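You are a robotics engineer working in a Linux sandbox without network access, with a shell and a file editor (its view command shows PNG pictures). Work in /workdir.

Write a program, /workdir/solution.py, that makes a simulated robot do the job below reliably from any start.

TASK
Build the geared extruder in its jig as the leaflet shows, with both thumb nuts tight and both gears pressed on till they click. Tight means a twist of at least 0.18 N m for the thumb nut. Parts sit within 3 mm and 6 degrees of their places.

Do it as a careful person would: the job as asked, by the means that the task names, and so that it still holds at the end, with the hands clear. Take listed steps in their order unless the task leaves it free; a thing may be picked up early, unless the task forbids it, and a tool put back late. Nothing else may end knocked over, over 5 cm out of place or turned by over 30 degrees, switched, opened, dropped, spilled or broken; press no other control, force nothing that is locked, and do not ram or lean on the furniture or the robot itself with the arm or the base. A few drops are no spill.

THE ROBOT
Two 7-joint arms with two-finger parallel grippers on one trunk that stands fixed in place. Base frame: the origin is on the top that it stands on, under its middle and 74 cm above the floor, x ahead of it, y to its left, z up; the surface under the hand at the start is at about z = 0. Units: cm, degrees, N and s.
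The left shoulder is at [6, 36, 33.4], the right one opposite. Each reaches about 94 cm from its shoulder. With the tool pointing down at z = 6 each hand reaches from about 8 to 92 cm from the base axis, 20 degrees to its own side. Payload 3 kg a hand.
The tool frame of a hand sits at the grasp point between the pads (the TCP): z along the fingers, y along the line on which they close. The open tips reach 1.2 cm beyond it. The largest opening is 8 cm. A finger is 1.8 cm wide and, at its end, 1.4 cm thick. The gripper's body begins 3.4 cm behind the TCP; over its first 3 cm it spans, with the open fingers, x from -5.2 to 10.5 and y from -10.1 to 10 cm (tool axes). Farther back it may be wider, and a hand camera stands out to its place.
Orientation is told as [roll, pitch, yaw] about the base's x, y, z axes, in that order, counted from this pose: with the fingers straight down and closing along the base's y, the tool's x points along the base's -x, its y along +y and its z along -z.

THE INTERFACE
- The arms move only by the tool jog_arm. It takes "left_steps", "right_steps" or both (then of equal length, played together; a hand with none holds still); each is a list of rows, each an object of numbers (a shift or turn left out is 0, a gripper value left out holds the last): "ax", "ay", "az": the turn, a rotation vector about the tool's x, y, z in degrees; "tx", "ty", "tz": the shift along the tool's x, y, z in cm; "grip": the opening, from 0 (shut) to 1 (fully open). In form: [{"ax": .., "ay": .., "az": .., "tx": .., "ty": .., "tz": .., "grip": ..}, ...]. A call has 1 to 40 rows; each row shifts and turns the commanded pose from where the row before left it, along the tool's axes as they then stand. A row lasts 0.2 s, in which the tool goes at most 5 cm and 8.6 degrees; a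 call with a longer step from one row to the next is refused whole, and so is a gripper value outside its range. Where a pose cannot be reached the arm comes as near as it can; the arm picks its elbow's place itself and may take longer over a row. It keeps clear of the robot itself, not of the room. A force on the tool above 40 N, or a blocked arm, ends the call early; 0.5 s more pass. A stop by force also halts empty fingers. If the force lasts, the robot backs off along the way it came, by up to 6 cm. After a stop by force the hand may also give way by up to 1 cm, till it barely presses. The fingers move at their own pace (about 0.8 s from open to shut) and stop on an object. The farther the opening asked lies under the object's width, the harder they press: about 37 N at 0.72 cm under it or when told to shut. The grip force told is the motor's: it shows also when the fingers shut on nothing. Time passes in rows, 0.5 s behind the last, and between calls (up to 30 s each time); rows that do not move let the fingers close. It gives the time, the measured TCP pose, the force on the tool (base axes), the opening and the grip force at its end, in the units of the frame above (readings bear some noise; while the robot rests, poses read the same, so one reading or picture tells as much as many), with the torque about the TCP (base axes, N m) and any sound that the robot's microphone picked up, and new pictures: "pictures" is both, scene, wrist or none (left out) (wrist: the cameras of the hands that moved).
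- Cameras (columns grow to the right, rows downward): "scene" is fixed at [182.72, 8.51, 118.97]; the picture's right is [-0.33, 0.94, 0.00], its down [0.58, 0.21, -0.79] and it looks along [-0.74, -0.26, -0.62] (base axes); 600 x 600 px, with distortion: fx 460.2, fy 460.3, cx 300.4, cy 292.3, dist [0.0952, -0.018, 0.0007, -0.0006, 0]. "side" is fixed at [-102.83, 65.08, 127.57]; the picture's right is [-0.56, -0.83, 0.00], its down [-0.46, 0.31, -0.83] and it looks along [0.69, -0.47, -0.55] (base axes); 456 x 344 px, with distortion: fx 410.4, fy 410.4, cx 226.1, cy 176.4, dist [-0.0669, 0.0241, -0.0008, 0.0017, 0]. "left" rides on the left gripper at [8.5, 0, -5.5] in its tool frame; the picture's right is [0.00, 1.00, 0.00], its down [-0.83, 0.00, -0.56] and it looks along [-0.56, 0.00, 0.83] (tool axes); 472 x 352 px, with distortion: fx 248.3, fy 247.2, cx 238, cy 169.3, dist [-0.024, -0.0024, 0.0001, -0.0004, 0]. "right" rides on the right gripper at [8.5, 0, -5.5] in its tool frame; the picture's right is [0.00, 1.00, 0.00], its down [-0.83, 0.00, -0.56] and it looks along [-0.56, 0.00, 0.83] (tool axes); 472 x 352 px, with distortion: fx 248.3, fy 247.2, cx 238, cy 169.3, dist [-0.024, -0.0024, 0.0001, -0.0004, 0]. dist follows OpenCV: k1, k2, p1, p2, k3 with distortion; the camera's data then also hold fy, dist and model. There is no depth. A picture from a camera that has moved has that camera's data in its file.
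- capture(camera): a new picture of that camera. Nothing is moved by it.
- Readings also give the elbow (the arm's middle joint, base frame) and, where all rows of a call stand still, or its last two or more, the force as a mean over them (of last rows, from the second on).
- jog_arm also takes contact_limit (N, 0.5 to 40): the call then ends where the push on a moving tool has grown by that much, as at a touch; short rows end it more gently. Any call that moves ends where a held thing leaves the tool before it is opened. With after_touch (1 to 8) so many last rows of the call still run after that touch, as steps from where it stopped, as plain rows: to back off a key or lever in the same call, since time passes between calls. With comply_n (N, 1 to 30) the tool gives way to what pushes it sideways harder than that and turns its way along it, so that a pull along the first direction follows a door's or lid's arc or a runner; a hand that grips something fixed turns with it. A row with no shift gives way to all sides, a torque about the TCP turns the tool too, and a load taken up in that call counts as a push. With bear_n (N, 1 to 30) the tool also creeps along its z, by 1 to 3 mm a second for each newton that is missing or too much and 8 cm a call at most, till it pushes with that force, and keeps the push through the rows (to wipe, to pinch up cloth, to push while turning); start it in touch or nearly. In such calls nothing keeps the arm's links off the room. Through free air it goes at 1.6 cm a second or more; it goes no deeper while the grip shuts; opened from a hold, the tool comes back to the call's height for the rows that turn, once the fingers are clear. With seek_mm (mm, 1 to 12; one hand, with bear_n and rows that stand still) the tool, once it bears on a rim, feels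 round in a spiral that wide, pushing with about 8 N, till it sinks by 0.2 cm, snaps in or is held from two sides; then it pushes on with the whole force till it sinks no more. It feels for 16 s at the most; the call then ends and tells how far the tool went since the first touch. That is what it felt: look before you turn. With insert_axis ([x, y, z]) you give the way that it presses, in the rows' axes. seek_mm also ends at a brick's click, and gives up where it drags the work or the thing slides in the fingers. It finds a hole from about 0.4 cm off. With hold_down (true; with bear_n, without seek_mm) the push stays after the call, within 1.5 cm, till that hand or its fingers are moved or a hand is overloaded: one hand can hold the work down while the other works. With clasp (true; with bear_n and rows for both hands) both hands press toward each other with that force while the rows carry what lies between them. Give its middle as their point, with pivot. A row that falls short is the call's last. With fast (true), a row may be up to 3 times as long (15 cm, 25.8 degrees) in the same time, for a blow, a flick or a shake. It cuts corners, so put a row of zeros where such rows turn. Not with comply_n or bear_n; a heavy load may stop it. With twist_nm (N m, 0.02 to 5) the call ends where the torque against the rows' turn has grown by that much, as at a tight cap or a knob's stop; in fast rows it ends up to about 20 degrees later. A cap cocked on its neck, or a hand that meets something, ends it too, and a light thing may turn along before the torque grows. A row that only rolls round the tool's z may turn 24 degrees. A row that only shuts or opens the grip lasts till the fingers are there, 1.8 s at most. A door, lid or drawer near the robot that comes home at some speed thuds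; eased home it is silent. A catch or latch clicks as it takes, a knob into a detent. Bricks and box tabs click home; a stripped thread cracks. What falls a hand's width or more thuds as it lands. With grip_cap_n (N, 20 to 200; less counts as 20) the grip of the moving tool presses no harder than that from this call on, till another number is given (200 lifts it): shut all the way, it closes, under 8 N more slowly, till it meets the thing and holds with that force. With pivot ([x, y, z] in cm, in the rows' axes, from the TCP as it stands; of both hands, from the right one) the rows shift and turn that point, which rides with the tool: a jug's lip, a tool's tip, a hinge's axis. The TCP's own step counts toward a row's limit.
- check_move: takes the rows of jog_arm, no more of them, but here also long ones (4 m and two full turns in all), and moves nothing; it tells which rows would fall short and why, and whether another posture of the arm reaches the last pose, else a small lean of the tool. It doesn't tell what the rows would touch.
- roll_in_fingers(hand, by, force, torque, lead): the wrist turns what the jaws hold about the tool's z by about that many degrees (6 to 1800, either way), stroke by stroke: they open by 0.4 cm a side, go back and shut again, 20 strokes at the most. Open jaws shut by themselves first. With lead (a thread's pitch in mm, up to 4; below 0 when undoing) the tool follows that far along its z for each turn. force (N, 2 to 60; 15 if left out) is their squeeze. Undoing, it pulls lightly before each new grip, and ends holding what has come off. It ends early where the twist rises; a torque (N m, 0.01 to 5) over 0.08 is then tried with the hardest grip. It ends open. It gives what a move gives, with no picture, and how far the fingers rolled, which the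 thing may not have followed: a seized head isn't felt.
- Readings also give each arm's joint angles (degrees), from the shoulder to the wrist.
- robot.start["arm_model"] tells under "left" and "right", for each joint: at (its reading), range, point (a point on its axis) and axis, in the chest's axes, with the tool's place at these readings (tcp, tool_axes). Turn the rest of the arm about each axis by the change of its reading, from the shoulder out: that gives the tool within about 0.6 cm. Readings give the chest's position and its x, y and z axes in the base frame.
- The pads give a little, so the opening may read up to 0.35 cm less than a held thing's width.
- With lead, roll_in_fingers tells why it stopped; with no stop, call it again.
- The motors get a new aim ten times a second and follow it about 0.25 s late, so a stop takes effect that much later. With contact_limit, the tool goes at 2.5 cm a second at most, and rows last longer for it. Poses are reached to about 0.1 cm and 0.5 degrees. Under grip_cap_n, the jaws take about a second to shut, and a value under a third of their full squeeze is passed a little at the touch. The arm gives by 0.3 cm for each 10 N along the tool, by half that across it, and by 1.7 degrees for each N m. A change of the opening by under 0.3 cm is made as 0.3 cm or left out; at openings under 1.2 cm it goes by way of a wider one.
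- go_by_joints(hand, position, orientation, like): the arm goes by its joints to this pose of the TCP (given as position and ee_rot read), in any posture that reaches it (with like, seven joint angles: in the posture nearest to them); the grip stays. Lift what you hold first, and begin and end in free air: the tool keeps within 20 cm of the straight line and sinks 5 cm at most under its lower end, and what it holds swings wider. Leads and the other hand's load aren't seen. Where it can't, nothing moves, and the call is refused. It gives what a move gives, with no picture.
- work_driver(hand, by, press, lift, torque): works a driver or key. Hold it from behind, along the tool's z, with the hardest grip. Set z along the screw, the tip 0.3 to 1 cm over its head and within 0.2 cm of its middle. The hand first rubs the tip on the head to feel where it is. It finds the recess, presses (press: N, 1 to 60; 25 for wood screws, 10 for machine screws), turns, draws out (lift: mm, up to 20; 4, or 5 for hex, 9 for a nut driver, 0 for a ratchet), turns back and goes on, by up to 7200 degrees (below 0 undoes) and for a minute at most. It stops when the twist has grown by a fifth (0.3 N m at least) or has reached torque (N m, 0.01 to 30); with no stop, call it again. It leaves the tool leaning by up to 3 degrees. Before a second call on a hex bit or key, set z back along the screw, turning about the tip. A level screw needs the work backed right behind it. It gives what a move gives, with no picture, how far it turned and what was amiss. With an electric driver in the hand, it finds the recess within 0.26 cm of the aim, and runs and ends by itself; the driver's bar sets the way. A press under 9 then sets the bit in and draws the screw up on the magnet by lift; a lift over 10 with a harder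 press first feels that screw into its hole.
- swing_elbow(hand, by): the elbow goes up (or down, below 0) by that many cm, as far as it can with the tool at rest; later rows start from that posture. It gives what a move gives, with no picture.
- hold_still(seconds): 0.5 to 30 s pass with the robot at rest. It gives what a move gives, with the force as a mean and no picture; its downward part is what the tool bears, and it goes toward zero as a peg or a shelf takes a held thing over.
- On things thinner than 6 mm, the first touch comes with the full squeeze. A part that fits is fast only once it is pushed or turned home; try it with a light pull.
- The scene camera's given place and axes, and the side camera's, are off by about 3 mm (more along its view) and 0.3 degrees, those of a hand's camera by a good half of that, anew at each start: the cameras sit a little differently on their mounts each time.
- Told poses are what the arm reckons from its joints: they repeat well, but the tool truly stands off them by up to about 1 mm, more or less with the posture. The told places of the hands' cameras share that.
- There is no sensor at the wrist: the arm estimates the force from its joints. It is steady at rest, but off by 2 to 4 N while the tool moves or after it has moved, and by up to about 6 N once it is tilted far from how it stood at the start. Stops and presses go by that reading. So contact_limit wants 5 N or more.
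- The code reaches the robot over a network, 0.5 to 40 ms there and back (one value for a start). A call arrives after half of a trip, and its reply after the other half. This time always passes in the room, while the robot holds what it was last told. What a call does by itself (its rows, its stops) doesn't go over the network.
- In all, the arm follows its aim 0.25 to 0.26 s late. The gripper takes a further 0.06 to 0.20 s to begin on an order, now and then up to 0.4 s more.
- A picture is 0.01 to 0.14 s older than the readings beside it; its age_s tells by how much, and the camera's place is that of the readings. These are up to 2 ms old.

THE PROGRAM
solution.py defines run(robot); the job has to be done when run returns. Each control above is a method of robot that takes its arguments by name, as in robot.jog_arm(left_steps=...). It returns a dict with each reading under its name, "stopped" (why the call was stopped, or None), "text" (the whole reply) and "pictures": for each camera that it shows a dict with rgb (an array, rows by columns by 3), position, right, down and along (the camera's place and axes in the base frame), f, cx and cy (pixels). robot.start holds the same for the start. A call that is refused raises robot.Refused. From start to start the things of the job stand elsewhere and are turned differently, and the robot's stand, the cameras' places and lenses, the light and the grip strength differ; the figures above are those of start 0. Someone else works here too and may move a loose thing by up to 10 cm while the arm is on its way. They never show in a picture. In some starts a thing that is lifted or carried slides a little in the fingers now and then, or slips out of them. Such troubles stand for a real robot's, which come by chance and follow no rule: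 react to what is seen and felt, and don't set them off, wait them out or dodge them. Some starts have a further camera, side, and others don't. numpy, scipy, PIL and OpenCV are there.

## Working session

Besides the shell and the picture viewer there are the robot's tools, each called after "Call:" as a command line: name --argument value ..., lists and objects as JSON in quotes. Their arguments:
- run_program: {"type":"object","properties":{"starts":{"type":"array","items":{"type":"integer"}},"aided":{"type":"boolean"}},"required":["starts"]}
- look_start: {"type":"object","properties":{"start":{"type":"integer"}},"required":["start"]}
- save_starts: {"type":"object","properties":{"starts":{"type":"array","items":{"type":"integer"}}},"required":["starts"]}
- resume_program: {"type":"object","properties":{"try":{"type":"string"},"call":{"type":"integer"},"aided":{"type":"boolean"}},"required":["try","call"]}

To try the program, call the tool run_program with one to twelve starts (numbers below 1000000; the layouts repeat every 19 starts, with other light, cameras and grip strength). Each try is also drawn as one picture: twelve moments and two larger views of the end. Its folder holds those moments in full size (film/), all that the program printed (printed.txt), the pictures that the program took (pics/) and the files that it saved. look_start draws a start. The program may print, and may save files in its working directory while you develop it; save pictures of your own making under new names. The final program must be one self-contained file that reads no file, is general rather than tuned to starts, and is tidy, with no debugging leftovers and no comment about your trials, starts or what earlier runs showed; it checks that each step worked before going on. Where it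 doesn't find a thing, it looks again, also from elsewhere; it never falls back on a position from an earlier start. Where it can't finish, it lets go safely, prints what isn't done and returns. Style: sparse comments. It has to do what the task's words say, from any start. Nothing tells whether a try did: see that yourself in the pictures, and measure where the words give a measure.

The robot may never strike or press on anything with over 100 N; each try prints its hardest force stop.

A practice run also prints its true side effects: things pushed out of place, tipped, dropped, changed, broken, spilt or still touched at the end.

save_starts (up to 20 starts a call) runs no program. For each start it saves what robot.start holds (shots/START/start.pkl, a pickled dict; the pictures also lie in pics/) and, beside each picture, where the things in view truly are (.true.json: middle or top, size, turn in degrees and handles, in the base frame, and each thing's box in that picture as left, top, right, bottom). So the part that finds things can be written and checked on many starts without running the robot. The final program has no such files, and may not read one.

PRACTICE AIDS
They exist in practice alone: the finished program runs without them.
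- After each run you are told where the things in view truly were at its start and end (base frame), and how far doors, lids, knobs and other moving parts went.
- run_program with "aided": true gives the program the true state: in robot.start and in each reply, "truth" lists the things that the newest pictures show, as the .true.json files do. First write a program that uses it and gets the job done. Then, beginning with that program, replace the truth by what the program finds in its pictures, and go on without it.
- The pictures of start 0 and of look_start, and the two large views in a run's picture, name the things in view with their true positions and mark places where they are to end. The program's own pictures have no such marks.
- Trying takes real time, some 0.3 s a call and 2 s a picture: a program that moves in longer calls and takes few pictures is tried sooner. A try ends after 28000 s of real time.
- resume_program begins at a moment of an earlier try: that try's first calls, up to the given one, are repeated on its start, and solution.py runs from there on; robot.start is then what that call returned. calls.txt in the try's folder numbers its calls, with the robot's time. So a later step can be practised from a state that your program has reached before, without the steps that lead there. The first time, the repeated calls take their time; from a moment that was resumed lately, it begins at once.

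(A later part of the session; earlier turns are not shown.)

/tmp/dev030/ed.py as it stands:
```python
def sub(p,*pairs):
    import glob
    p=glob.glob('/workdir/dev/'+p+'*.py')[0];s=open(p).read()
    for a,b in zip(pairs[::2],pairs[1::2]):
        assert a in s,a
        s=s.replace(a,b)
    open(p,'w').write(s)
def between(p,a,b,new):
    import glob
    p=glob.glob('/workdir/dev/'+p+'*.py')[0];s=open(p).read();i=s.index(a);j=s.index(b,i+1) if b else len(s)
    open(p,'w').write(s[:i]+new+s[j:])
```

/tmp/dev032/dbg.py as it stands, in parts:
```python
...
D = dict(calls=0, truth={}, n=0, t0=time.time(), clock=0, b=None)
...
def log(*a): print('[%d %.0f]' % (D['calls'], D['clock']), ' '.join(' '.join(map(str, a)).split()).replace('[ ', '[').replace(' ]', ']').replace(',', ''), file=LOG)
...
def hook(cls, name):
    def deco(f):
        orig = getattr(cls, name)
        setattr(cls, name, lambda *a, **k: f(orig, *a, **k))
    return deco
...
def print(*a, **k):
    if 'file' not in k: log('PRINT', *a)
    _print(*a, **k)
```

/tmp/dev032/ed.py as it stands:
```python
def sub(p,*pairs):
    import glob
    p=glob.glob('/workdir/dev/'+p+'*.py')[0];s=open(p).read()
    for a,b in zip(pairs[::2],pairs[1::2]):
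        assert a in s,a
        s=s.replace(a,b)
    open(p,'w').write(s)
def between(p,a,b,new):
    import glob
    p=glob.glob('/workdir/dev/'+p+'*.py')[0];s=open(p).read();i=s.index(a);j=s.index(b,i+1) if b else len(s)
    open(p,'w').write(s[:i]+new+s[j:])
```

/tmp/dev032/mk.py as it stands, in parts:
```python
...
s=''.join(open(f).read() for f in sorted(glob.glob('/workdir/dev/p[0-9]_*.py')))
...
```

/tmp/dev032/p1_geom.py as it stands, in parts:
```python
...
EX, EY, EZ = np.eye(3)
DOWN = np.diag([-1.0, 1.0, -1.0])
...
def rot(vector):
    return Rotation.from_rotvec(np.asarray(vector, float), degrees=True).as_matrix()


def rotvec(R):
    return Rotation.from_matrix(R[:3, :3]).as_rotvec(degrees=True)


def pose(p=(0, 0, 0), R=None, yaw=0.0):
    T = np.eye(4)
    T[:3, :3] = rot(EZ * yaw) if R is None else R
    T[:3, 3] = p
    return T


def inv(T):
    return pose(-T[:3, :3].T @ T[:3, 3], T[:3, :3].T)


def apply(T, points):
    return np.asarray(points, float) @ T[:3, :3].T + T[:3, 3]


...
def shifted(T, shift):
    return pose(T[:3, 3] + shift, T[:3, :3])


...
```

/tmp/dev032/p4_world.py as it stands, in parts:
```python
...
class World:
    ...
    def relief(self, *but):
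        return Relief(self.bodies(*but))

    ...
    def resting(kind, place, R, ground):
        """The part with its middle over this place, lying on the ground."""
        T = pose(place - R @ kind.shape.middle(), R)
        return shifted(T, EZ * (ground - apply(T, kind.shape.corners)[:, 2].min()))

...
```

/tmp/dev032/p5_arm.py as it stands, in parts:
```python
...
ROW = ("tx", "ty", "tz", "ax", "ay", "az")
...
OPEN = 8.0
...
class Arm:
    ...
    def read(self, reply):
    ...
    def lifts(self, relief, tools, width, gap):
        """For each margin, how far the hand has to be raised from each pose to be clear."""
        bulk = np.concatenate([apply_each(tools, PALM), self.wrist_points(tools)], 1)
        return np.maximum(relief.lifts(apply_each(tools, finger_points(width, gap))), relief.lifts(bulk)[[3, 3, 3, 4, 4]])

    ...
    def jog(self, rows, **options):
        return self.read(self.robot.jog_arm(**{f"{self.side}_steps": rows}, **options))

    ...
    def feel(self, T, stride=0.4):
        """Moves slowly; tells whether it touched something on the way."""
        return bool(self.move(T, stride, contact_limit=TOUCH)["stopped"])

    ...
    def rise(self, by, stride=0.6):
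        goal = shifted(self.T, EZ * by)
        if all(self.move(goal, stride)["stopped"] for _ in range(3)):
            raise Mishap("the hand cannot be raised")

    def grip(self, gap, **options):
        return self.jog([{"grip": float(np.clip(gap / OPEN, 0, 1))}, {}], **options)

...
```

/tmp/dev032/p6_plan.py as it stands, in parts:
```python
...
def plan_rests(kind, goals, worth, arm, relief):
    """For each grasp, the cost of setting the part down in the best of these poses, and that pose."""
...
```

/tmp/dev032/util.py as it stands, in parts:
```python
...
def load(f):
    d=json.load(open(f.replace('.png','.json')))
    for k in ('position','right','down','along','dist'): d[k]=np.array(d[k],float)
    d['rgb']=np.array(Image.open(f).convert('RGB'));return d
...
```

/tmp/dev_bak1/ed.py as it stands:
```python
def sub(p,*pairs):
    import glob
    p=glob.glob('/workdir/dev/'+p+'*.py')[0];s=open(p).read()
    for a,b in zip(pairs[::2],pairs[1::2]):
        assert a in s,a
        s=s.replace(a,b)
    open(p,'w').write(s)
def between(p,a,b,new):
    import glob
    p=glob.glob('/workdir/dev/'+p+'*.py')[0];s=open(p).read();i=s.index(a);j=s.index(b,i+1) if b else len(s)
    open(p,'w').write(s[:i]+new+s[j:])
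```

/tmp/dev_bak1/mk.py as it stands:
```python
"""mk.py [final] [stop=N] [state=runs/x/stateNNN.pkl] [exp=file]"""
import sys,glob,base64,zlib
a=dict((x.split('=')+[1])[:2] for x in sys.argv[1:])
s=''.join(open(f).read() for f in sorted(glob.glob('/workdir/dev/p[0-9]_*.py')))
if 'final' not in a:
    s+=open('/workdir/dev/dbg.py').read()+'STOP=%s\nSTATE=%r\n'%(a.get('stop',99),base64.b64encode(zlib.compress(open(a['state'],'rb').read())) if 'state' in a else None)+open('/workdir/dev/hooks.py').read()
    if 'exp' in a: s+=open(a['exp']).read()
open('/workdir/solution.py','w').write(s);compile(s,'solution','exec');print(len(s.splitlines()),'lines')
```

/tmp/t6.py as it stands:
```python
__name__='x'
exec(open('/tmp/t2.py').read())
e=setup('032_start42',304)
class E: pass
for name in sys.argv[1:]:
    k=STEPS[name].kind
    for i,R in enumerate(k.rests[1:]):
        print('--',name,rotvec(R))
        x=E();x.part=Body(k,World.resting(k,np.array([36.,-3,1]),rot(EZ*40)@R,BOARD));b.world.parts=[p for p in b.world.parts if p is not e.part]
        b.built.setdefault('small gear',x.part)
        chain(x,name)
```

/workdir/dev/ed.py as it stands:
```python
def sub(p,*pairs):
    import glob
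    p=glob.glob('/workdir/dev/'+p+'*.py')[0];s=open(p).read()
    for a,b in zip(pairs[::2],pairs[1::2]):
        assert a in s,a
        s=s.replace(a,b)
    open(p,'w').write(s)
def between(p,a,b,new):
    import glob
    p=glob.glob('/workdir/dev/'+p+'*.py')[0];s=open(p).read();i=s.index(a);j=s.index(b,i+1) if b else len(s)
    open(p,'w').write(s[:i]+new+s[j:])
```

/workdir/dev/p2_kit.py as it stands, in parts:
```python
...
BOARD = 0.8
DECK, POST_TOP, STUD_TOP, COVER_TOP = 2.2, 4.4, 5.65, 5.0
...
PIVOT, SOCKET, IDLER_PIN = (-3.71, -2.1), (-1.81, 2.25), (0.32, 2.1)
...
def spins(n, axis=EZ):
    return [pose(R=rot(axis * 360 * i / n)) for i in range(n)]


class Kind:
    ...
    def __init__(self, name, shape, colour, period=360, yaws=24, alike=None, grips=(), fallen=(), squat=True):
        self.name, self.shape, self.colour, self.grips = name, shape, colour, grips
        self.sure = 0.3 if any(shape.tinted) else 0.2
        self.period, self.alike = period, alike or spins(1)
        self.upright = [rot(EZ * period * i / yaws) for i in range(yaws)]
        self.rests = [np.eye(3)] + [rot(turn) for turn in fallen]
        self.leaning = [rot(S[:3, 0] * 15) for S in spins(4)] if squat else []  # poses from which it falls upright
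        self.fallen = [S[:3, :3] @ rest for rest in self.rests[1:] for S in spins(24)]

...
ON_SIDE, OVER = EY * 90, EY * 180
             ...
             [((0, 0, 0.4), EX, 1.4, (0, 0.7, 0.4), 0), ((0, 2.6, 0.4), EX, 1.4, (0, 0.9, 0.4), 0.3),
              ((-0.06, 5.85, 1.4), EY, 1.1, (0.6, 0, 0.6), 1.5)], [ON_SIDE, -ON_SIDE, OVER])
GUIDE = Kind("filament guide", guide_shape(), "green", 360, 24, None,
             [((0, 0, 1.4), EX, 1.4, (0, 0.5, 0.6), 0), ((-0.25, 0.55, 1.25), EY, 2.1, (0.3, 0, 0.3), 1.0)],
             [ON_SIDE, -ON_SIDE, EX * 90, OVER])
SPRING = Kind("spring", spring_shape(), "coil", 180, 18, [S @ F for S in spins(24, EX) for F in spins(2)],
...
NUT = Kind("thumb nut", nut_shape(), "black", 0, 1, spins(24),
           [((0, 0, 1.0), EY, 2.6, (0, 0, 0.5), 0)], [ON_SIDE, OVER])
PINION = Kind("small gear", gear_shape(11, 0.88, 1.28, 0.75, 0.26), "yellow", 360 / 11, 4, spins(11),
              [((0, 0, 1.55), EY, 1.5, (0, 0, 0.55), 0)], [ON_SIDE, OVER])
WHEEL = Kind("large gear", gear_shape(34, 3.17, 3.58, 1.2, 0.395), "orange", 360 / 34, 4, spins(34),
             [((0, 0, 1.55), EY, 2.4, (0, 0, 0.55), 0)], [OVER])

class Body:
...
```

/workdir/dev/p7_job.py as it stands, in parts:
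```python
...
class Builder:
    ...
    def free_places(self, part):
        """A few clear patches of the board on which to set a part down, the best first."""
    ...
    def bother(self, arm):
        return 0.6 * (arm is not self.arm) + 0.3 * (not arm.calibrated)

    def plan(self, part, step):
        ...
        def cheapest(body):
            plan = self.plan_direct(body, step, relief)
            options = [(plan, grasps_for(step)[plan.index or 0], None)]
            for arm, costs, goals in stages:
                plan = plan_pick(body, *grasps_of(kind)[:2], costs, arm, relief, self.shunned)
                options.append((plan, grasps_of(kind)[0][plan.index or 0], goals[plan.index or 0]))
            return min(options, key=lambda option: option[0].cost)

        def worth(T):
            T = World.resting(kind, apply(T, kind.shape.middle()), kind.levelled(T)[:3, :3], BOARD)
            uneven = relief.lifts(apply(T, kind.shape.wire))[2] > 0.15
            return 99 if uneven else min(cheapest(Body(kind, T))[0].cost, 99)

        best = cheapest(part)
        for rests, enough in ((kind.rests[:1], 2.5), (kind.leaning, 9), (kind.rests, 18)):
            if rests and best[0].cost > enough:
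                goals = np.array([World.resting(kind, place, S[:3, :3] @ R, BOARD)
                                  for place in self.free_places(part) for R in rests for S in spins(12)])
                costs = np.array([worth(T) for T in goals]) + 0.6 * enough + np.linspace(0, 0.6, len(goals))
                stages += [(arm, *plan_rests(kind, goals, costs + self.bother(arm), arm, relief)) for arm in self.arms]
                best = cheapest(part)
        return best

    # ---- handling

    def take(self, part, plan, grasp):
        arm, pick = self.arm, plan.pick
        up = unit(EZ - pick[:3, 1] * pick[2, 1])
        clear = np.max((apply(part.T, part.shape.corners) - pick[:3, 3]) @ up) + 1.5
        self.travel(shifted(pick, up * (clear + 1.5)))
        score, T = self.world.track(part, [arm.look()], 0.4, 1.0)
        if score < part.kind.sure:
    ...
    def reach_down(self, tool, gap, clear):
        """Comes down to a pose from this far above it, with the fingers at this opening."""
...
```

```bash
ps aux --sort=-%cpu | head -5 | cut -c1-160; cat /tmp/o1 /tmp/o2 | sed "s/array//; s/[',]//g; s/  */ /g" | cut -c1-150
```

```text
USER       PID %CPU %MEM    VSZ   RSS TTY      STAT START   TIME COMMAND
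root         1  0.2  0.3  66100 13740 ?        S<Ll  2026   2:43 /process_api --firecracker-init --addr 0.0.0.0:2024 --max-ws-buffer-size 32768 --block-local-co
root      8381  0.2  0.0      0     0 ?        I    03:43   0:04 [kdamond.0]
root        15  0.0  0.0      0     0 ?        I     2026   0:06 [rcu_preempt]
2.6s 0.79 [32.73 -9.58 1.55] yaw -33.6 tilt 90.0 [32.18 -8.6 1.55] [32.2 -8.6 1.5] 90
-- filament guide [ 0. 90. 0.]
filament guide [36. -3. 1.5] 57.4s (19.83 left w 2.1 lean 0 tips ([0.35 0.55 1.25]) [23.7 -2.5 1.5] yaw 0.0 tilt 90.0)
filament guide [24.7 -1.99 1.5 ] 2.1s (7.00 left w 2.1 lean 30 tips ([0.05 0.55 1.77]) [25.14 -2.24 0.8 ] yaw 60.0 tilt 0.0)
filament guide [24.7 -1.99 1.8 ] 0.1s (0.48 left w 1.4 lean 0 tips ([ 0. -0.25 1.5 ]) direct)
-- filament guide [ 0. -90. 0.]
filament guide [36. -3. 1.5] 58.5s (22.40 left w 2.1 lean 0 tips ([-0.65 0.55 1.25]) [24.09 -1.04 1.5 ] yaw 150.0 tilt 90.0)
filament guide [24.7 -1.99 1.5 ] 11.4s (9.61 left w 2.1 lean 30 tips ([-0.12 0.55 0.63]) [24.66 -2.56 0.98] yaw -30.0 tilt 15.0)
filament guide [24.7 -1.99 1.95] 0.1s (2.07 left w 1.4 lean 3 tips ([ 0. -0.25 1.5 ]) direct)
-- filament guide [90. 0. 0.]
filament guide [36. -3. 1.82] 51.8s (19.51 left w 1.4 lean 0 tips ([ 0. -0.4 1.4]) [23.7 -1.99 1.3 ] yaw 90.0 tilt 90.0)
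filament guide [24.7 -1.99 1.81] 1.8s (7.06 left w 1.4 lean 30 tips ([0. 0.02 1.76]) [24.25 -1.73 0.8 ] yaw -120.0 tilt 0.0)
filament guide [24.7 -1.99 1.8 ] 0.1s (0.52 left w 1.4 lean 0 tips ([ 0. -0.25 1.5 ]) direct)
-- filament guide [ 0. 180. 0.]
filament guide [36. -3. 1.8] 46.0s (110.67 left w 1.4 lean 0 tips ([0. 0. 1.8]) [33.69 -6.52 2.8 ] yaw 0.0 tilt 180.0)
filament guide [33.69 -6. 1.8 ] 48.7s (110.60 left w 1.4 lean 0 tips ([0. 0. 1.8]) [33.69 -6.52 2.8 ] yaw 0.0 tilt 180.0)
filament guide [33.69 -6. 1.8 ] 49.4s (110.60 left w 1.4 lean 0 tips ([0. 0. 1.8]) [33.69 -6.52 2.8 ] yaw 0.0 tilt 180.0)
filament guide [33.69 -6. 1.8 ] 56.7s (110.60 left w 1.4 lean 0 tips ([0. 0. 1.8]) [33.69 -6.52 2.8 ] yaw 0.0 tilt 180.0)
-- idler arm [ 0. 90. 0.]
idler arm [36. -3. 1.5] 46.9s (21.09 left w 1.1 lean 0 tips ([0.54 5.85 2. ]) [21.71 -2.84 1.5 ] yaw 0.0 tilt 90.0)
idler arm [22.7 0.02 1.5 ] 2.6s (7.28 left w 1.1 lean 30 tips ([0.24 5.85 1.92]) [25.17 -1.41 0.8 ] yaw 60.0 tilt 0.0)
idler arm [22.7 0.02 1.79] 0.1s (0.83 left w 1.4 lean 0 tips ([ 0. -0.35 0.2 ]) direct)
-- idler arm [ 0. -90. 0.]
idler arm [36. -3. 1.5] 14.8s (13.22 left w 1.1 lean 46 tips ([0.29 5.85 1.33]) [22.96 -2.84 0.98] yaw 0.0 tilt 15.0)
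idler arm [22.7 0.02 1.94] 0.1s (2.37 left w 1.4 lean 3 tips ([ 0. -0.35 0.2 ]) direct)
-- idler arm [ 0. 180. 0.]
idler arm [36. -3. 1.79] 45.3s (110.43 left w 1.4 lean 0 tips ([0. 0. 1.]) [22.7 -2.84 2.79] yaw 0.0 tilt 180.0)
idler arm [22.7 0.02 1.79] 34.8s (110.38 left w 1.4 lean 0 tips ([0. 0. 1.]) [22.7 -2.84 2.79] yaw 0.0 tilt 180.0)
idler arm [22.7 0.02 1.79] 41.7s (110.38 left w 1.4 lean 0 tips ([0. 0. 1.]) [22.7 -2.84 2.79] yaw 0.0 tilt 180.0)
idler arm [22.7 0.02 1.79] 44.2s (110.38 left w 1.4 lean 0 tips ([0. 0. 1.]) [22.7 -2.84 2.79] yaw 0.0 tilt 180.0)
-- motor [ 0. 90. 0.]
motor [36. -3. 2.79] 34.2s (7.33 left w 4.2 lean 15 tips ([0.58 0. 2.64]) [22.29 -0.7 1.26] yaw 60.0 tilt 15.0)
motor [22.7 0.02 4.35] 0.1s (1.46 right w 4.2 lean 15 tips ([0. 0. 2.2]) direct)
2.7s 0.79 [32.73 -9.58 1.55] yaw -33.6 tilt 90.0 [32.18 -8.6 1.55] [32.2 -8.6 1.5] 90
-- shaft bearing [ 0. 90. 0.]
shaft bearing [36. -3. 1.99] 49.7s (10.38 left w 2.4 lean 29 tips ([0.32 0. 0.56]) [34.64 -5.09 1.11] yaw 60.0 tilt 15.0)
shaft bearing [34.69 -5. 1.49] 0.1s (1.39 right w 2.4 lean 15 tips ([0. 0. 0.4]) direct)
-- drive shaft [ 0. 90. 0.]
drive shaft [36. -3. 1.4] 38.0s (16.83 left w 0.8 lean 0 tips ([0.4 0. 3.6]) [21.3 -0.99 1.4 ] yaw 0.0 tilt 90.0)
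drive shaft [23.7 -0.99 1.4 ] 2.4s (4.84 left w 0.8 lean 30 tips ([0.17 0. 3.5 ]) [23.7 -0.99 0.8 ] yaw 60.0 tilt 0.0)
drive shaft [23.7 -0.99 3.2 ] 0.1s (0.47 left w 0.8 lean 0 tips ([0. 0. 2.75]) direct)
-- spring [ 0. 90. 0.]
spring [36. -3. 1.8] 105.3s (8.69 left w 1.2 lean 30 tips ([ 0.17 0. -0.1 ]) [34.69 -5. 1.59] yaw 60.0 tilt 15.0)
spring [34.69 -5. 1.59] 0.1s (2.01 left w 2.2 lean 3 tips ([ 0. 0.2 -0.05]) direct)
-- first thumb nut [ 0. 90. 0.]
first thumb nut [36. -3. 2.1] 27.6s (13.54 right w 2.6 lean 46 tips ([-0.14 0. 0.29]) [33.86 -5.9 0.98] yaw -150.0 tilt 15.0)
first thumb nut [33.69 -6. 1.71] 0.1s (1.62 left w 2.6 lean 15 tips ([0. 0. 0.3]) direct)
-- first thumb nut [ 0. 180. 0.]
first thumb nut [36. -3. 1.55] 75.0s (110.51 left w 2.6 lean 0 tips ([-0. 0. 1.4]) [33.69 -6. 2.3 ] yaw 0.0 tilt 180.0)
first thumb nut [33.69 -6. 1.55] 100.4s (110.51 left w 2.6 lean 0 tips ([-0. 0. 1.4]) [33.69 -6. 2.3 ] yaw 0.0 tilt 180.0)
first thumb nut [33.69 -6. 1.55] 98.3s (110.51 left w 2.6 lean 0 tips ([-0. 0. 1.4]) [33.69 -6. 2.3 ] yaw 0.0 tilt 180.0)
first thumb nut [33.69 -6. 1.55] 97.4s (110.51 left w 2.6 lean 0 tips ([-0. 0. 1.4]) [33.69 -6. 2.3 ] yaw 0.0 tilt 180.0)
-- small gear [ 0. 90. 0.]
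small gear [36. -3. 2.06] 20.1s (17.88 left w 1.5 lean 0 tips ([0.4 0. 2.15]) [23.65 -0.99 2.08] yaw 0.0 tilt 90.0)
small gear [24.7 -0.99 2.06] 0.9s (4.26 left w 1.5 lean 30 tips ([0.65 0. 1.87]) [24.71 -1. 0.8 ] yaw 120.0 tilt 0.0)
small gear [24.7 -0.99 1.85] 0.1s (0.50 left w 1.5 lean 0 tips ([0. 0. 1.15]) direct)
-- small gear [ 0. 180. 0.]
small gear [36. -3. 1.85] 16.1s NONE
-- large gear [ 0. 180. 0.]
large gear [36. -3. 1.85] 16.7s NONE
```

```bash
cd /workdir && cat > /tmp/e1.py <<'EOF'
exec(open('dev/ed.py').read())
between('p7','        def worth(T):','    # ---- handling','''        def worth(T):
            uneven = relief.lifts(apply(T, kind.shape.wire))[2] > 0.15
            return 99 if uneven else min(cheapest(Body(kind, T))[0].cost, 99)

        def goals_for(rests, leans):
            return np.array([World.resting(kind, place, S[:3, :3] @ lean @ R, BOARD)
                             for place, R, S, lean in product(self.free_places(part), rests, spins(12), leans)])

        best = cheapest(part)
        for rests, enough in ((kind.rests[:1], 2.5), (kind.rests, 15)):
            if best[0].cost > enough:
                worths = [worth(T) + 0.6 * enough for T in goals_for(rests, [np.eye(3)])]
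                for leans, extra in (([np.eye(3)], 0), (kind.leans, 5)):
                    if leans and best[0].cost > enough + extra:
                        goals = goals_for(rests, leans)
                        costs = np.repeat(worths, len(leans)) + extra + np.linspace(0, 0.6, len(goals))
                        for arm in self.arms:
                            stages.append((arm, *plan_rests(kind, goals, costs + self.bother(arm), arm, relief)))
                        best = cheapest(part)
        return best

''')
sub('p2','self.leaning = [rot(S[:3, 0] * 15) for S in spins(4)] if squat else []  # poses from which it falls upright','self.leans = [rot(S[:3, 0] * 15) for S in spins(4)] if squat else []  # from these it falls back to rest',
'''((-0.06, 5.85, 1.4), EY, 1.1, (0.6, 0, 0.6), 1.5)], [ON_SIDE, -ON_SIDE, OVER])''','''((-0.06, 5.85, 1.4), EY, 1.1, (0.6, 0, 0.6), 1.5), ((0, 2.85, 0.4), EY, 7.1, (0.7, 0, 0.4), 4)],
             [ON_SIDE, -ON_SIDE, OVER])''',
'''[((0, 0, 1.4), EX, 1.4, (0, 0.5, 0.6), 0), ((-0.25, 0.55, 1.25), EY, 2.1, (0.3, 0, 0.3), 1.0)],
             [ON_SIDE,''','''[((0, 0, 1.4), EX, 1.4, (0, 0.5, 0.6), 0), ((0, 0, 0.6), EX, 1.4, (0, 0.5, 0.6), 0.5),
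              ((-0.25, 0.55, 1.25), EY, 2.1, (0.3, 0, 0.3), 1.0)], [ON_SIDE,''',
'''[((0, 0, 1.0), EY, 2.6, (0, 0, 0.5), 0)]''','''[((0, 0, 1.0), EY, 2.6, (0, 0, 0.5), 0), ((0, 0, 0.25), EY, 1.4, (0, 0, 0.25), 3)]''',
'''[((0, 0, 1.55), EY, 1.5, (0, 0, 0.55), 0)]''','''[((0, 0, 1.55), EY, 1.5, (0, 0, 0.55), 0), ((0, 0, 0.5), EY, 2.5, (0, 0, 0.5), 3)]''',
'''[((0, 0, 1.55), EY, 2.4, (0, 0, 0.55), 0)], [OVER])''','''[((0, 0, 1.55), EY, 2.4, (0, 0, 0.55), 0), ((0, 0, 0.5), EY, 7.15, (0, 0, 0.5), 4)], [ON_SIDE, OVER])''')
EOF
python3 /tmp/e1.py; sed -i 's/^        print(.--.,name/        if ONLY and abs(R[2,2]+1)>.1: continue\n&/; s/^class E: pass/class E: pass\nimport os;ONLY=os.environ.get("O")/' /tmp/t6.py
export O=1 OMP_NUM_THREADS=1; (timeout 500 python3 -u /tmp/t6.py "filament guide" "idler arm" "large gear" > /tmp/o1 2>&1 & timeout 500 python3 -u /tmp/t6.py "small gear" "first thumb nut" > /tmp/o2 2>&1; wait); cat /tmp/o1 /tmp/o2 | sed "s/array//; s/[',]//g; s/  */ /g" | cut -c1-150
```

```text
4.2s 0.79 [32.73 -9.58 1.55] yaw -33.6 tilt 90.0 [32.18 -8.6 1.55] [32.2 -8.6 1.5] 90
-- filament guide [ 0. 180. 0.]
filament guide [36. -3. 1.8] 80.4s (34.41 left w 2.1 lean 46 tips ([-0.46 0.55 1.04]) [24.73 -3.08 1.99] yaw -60.0 tilt 105.0)
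filament guide [24.7 -1.99 1.73] 71.1s (21.37 left w 2.1 lean 0 tips ([-0.44 0.55 1.3 ]) [26.77 10.89 1.5 ] yaw -60.0 tilt 90.0)
filament guide [26.72 12.01 1.5 ] 7.6s (9.59 right w 2.1 lean 60 tips ([0.27 0.55 0.95]) [22.7 1.5 0.8] yaw 0.0 tilt 0.0)
filament guide [22.7 2.02 1.8 ] 0.1s (0.54 left w 1.4 lean 0 tips ([ 0. -0.25 1.5 ]) direct)
-- idler arm [ 0. 180. 0.]
idler arm [36. -3. 1.79] 56.5s (29.75 left w 7.1 lean 60 tips ([-0.15 2.85 0.14]) [20.73 -2.27 1.5 ] yaw -60.0 tilt 90.0)
idler arm [22.7 0.02 1.5 ] 7.2s (12.40 right w 1.1 lean 45 tips ([0.08 5.85 1.54]) [22.96 -2.84 0.98] yaw 0.0 tilt 15.0)
idler arm [22.7 0.02 1.94] 0.1s (2.37 left w 1.4 lean 3 tips ([ 0. -0.35 0.2 ]) direct)
-- large gear [ 0. 180. 0.]
large gear [36. -3. 1.85] 67.0s (19.13 left w 7.2 lean 30 tips ([0.43 0. 1.24]) [22.18 -0.89 4.38] yaw 60.0 tilt 90.0)
large gear [22.7 0.02 4.38] 2.1s (4.37 left w 2.4 lean 43 tips ([0.65 0. 1.87]) [22.7 0.02 0.8 ] yaw 60.0 tilt 0.0)
large gear [22.7 0.02 1.85] 0.1s (0.61 left w 2.4 lean 0 tips ([0. 0. 1.15]) direct)
3.1s 0.79 [32.73 -9.58 1.55] yaw -33.6 tilt 90.0 [32.18 -8.6 1.55] [32.2 -8.6 1.5] 90
-- small gear [ 0. 180. 0.]
small gear [36. -3. 1.85] 46.1s (22.52 left w 2.5 lean 60 tips ([0.82 0. 0.28]) [25.22 -1.9 2.08] yaw 120.0 tilt 90.0)
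small gear [24.7 -0.99 2.06] 2.2s (6.69 right w 1.5 lean 60 tips ([-0.52 0. 1.25]) [24.72 -0.99 0.8 ] yaw 180.0 tilt 0.0)
small gear [24.7 -0.99 1.85] 0.1s (0.51 left w 1.5 lean 0 tips ([0. 0. 1.15]) direct)
-- first thumb nut [ 0. 180. 0.]
first thumb nut [36. -3. 1.55] 71.6s (26.90 left w 2.6 lean 45 tips ([0.57 0. 0.72]) [25.06 -2.61 2.44] yaw 120.0 tilt 105.0)
first thumb nut [24.7 -1.99 2.25] 3.6s (12.06 right w 2.6 lean 60 tips ([0.28 0. 0.43]) [24.89 -1.99 0.98] yaw 0.0 tilt 15.0)
first thumb nut [24.7 -1.99 1.71] 1.8s (2.63 right w 2.6 lean 6 tips ([0. 0. 0.3]) direct)
```

```bash
cd /workdir && cat > dev/stress.txt <<'EOF'
# practice only: lets parts fall on purpose to exercise the recovery, tips the guide, and watches the leaflet
RNG = np.random.default_rng(); DROPPED = set(); P_DROP = 0.6
@hook(Builder, 'go')
def _(orig, b, poses):
    a = b.arm
    if a.load and D['order'] not in DROPPED and len(poses) > 12:
        DROPPED.add(D['order'])
        if RNG.random() < P_DROP:
            n = int(RNG.integers(3, len(poses) - 5)); name = a.load.kind.name
            steps = [inv(p) @ q for p, q in zip([a.T] + poses, poses[:n + 2])]
            rows = [dict(zip(ROW, np.r_[s[:3, 3], rotvec(s)].tolist())) for s in steps]
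            rows[n - 1]['grip'] = min(1, (a.gap + 1.5) / 8)
            part, a.load = a.load, None
            for k in range(0, len(rows), 40): a.jog(rows[k:k + 40])
            log('DROP', name, a.T[:3, 3]); a.load = part; a.grip(0)
    return orig(b, poses)
@hook(Builder, 'build')
def _(orig, b, step):
    if D.get('order') == 10 and 'filament guide' in b.built and 'cover plate' in b.built:
        log('TIP'); tool = b.world.frame.T @ pose((SOCKET[0], SOCKET[1] + 1.25 - OPEN / 2, DECK + 2.4), DOWN)
        b.reach_down(shifted(tool, EZ * 0.8), OPEN, 3.5); b.arm.feel(tool, 0.1); b.arm.rise(5)
    try: return orig(b, step)
    except Exception as e: print('FAILED', step.name, repr(e)[:60])
@hook(Arm, 'jog')
def _(orig, a, rows, **k):
    r = orig(a, rows, **k)
    if a.side == 'right' and a.elbow[2] < 42 and 'pictures' not in k:
        keep_t = D['truth']; a.robot.capture(camera='scene')
        log('LEAF', a.elbow, a.T[:3, 3].round(), np.rint(a.joints).astype(int), [t['centre'] for t in D['truth'] if t['name'] == 'extruder leaflet']); D['truth'] = keep_t
    return r
EOF
python3 dev/mk.py limit=9000 exp=dev/stress.txt; rm -rf /tmp/dev033; cp -r dev /tmp/dev033
```

```text
1979 lines
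loads; undefined: set()
```

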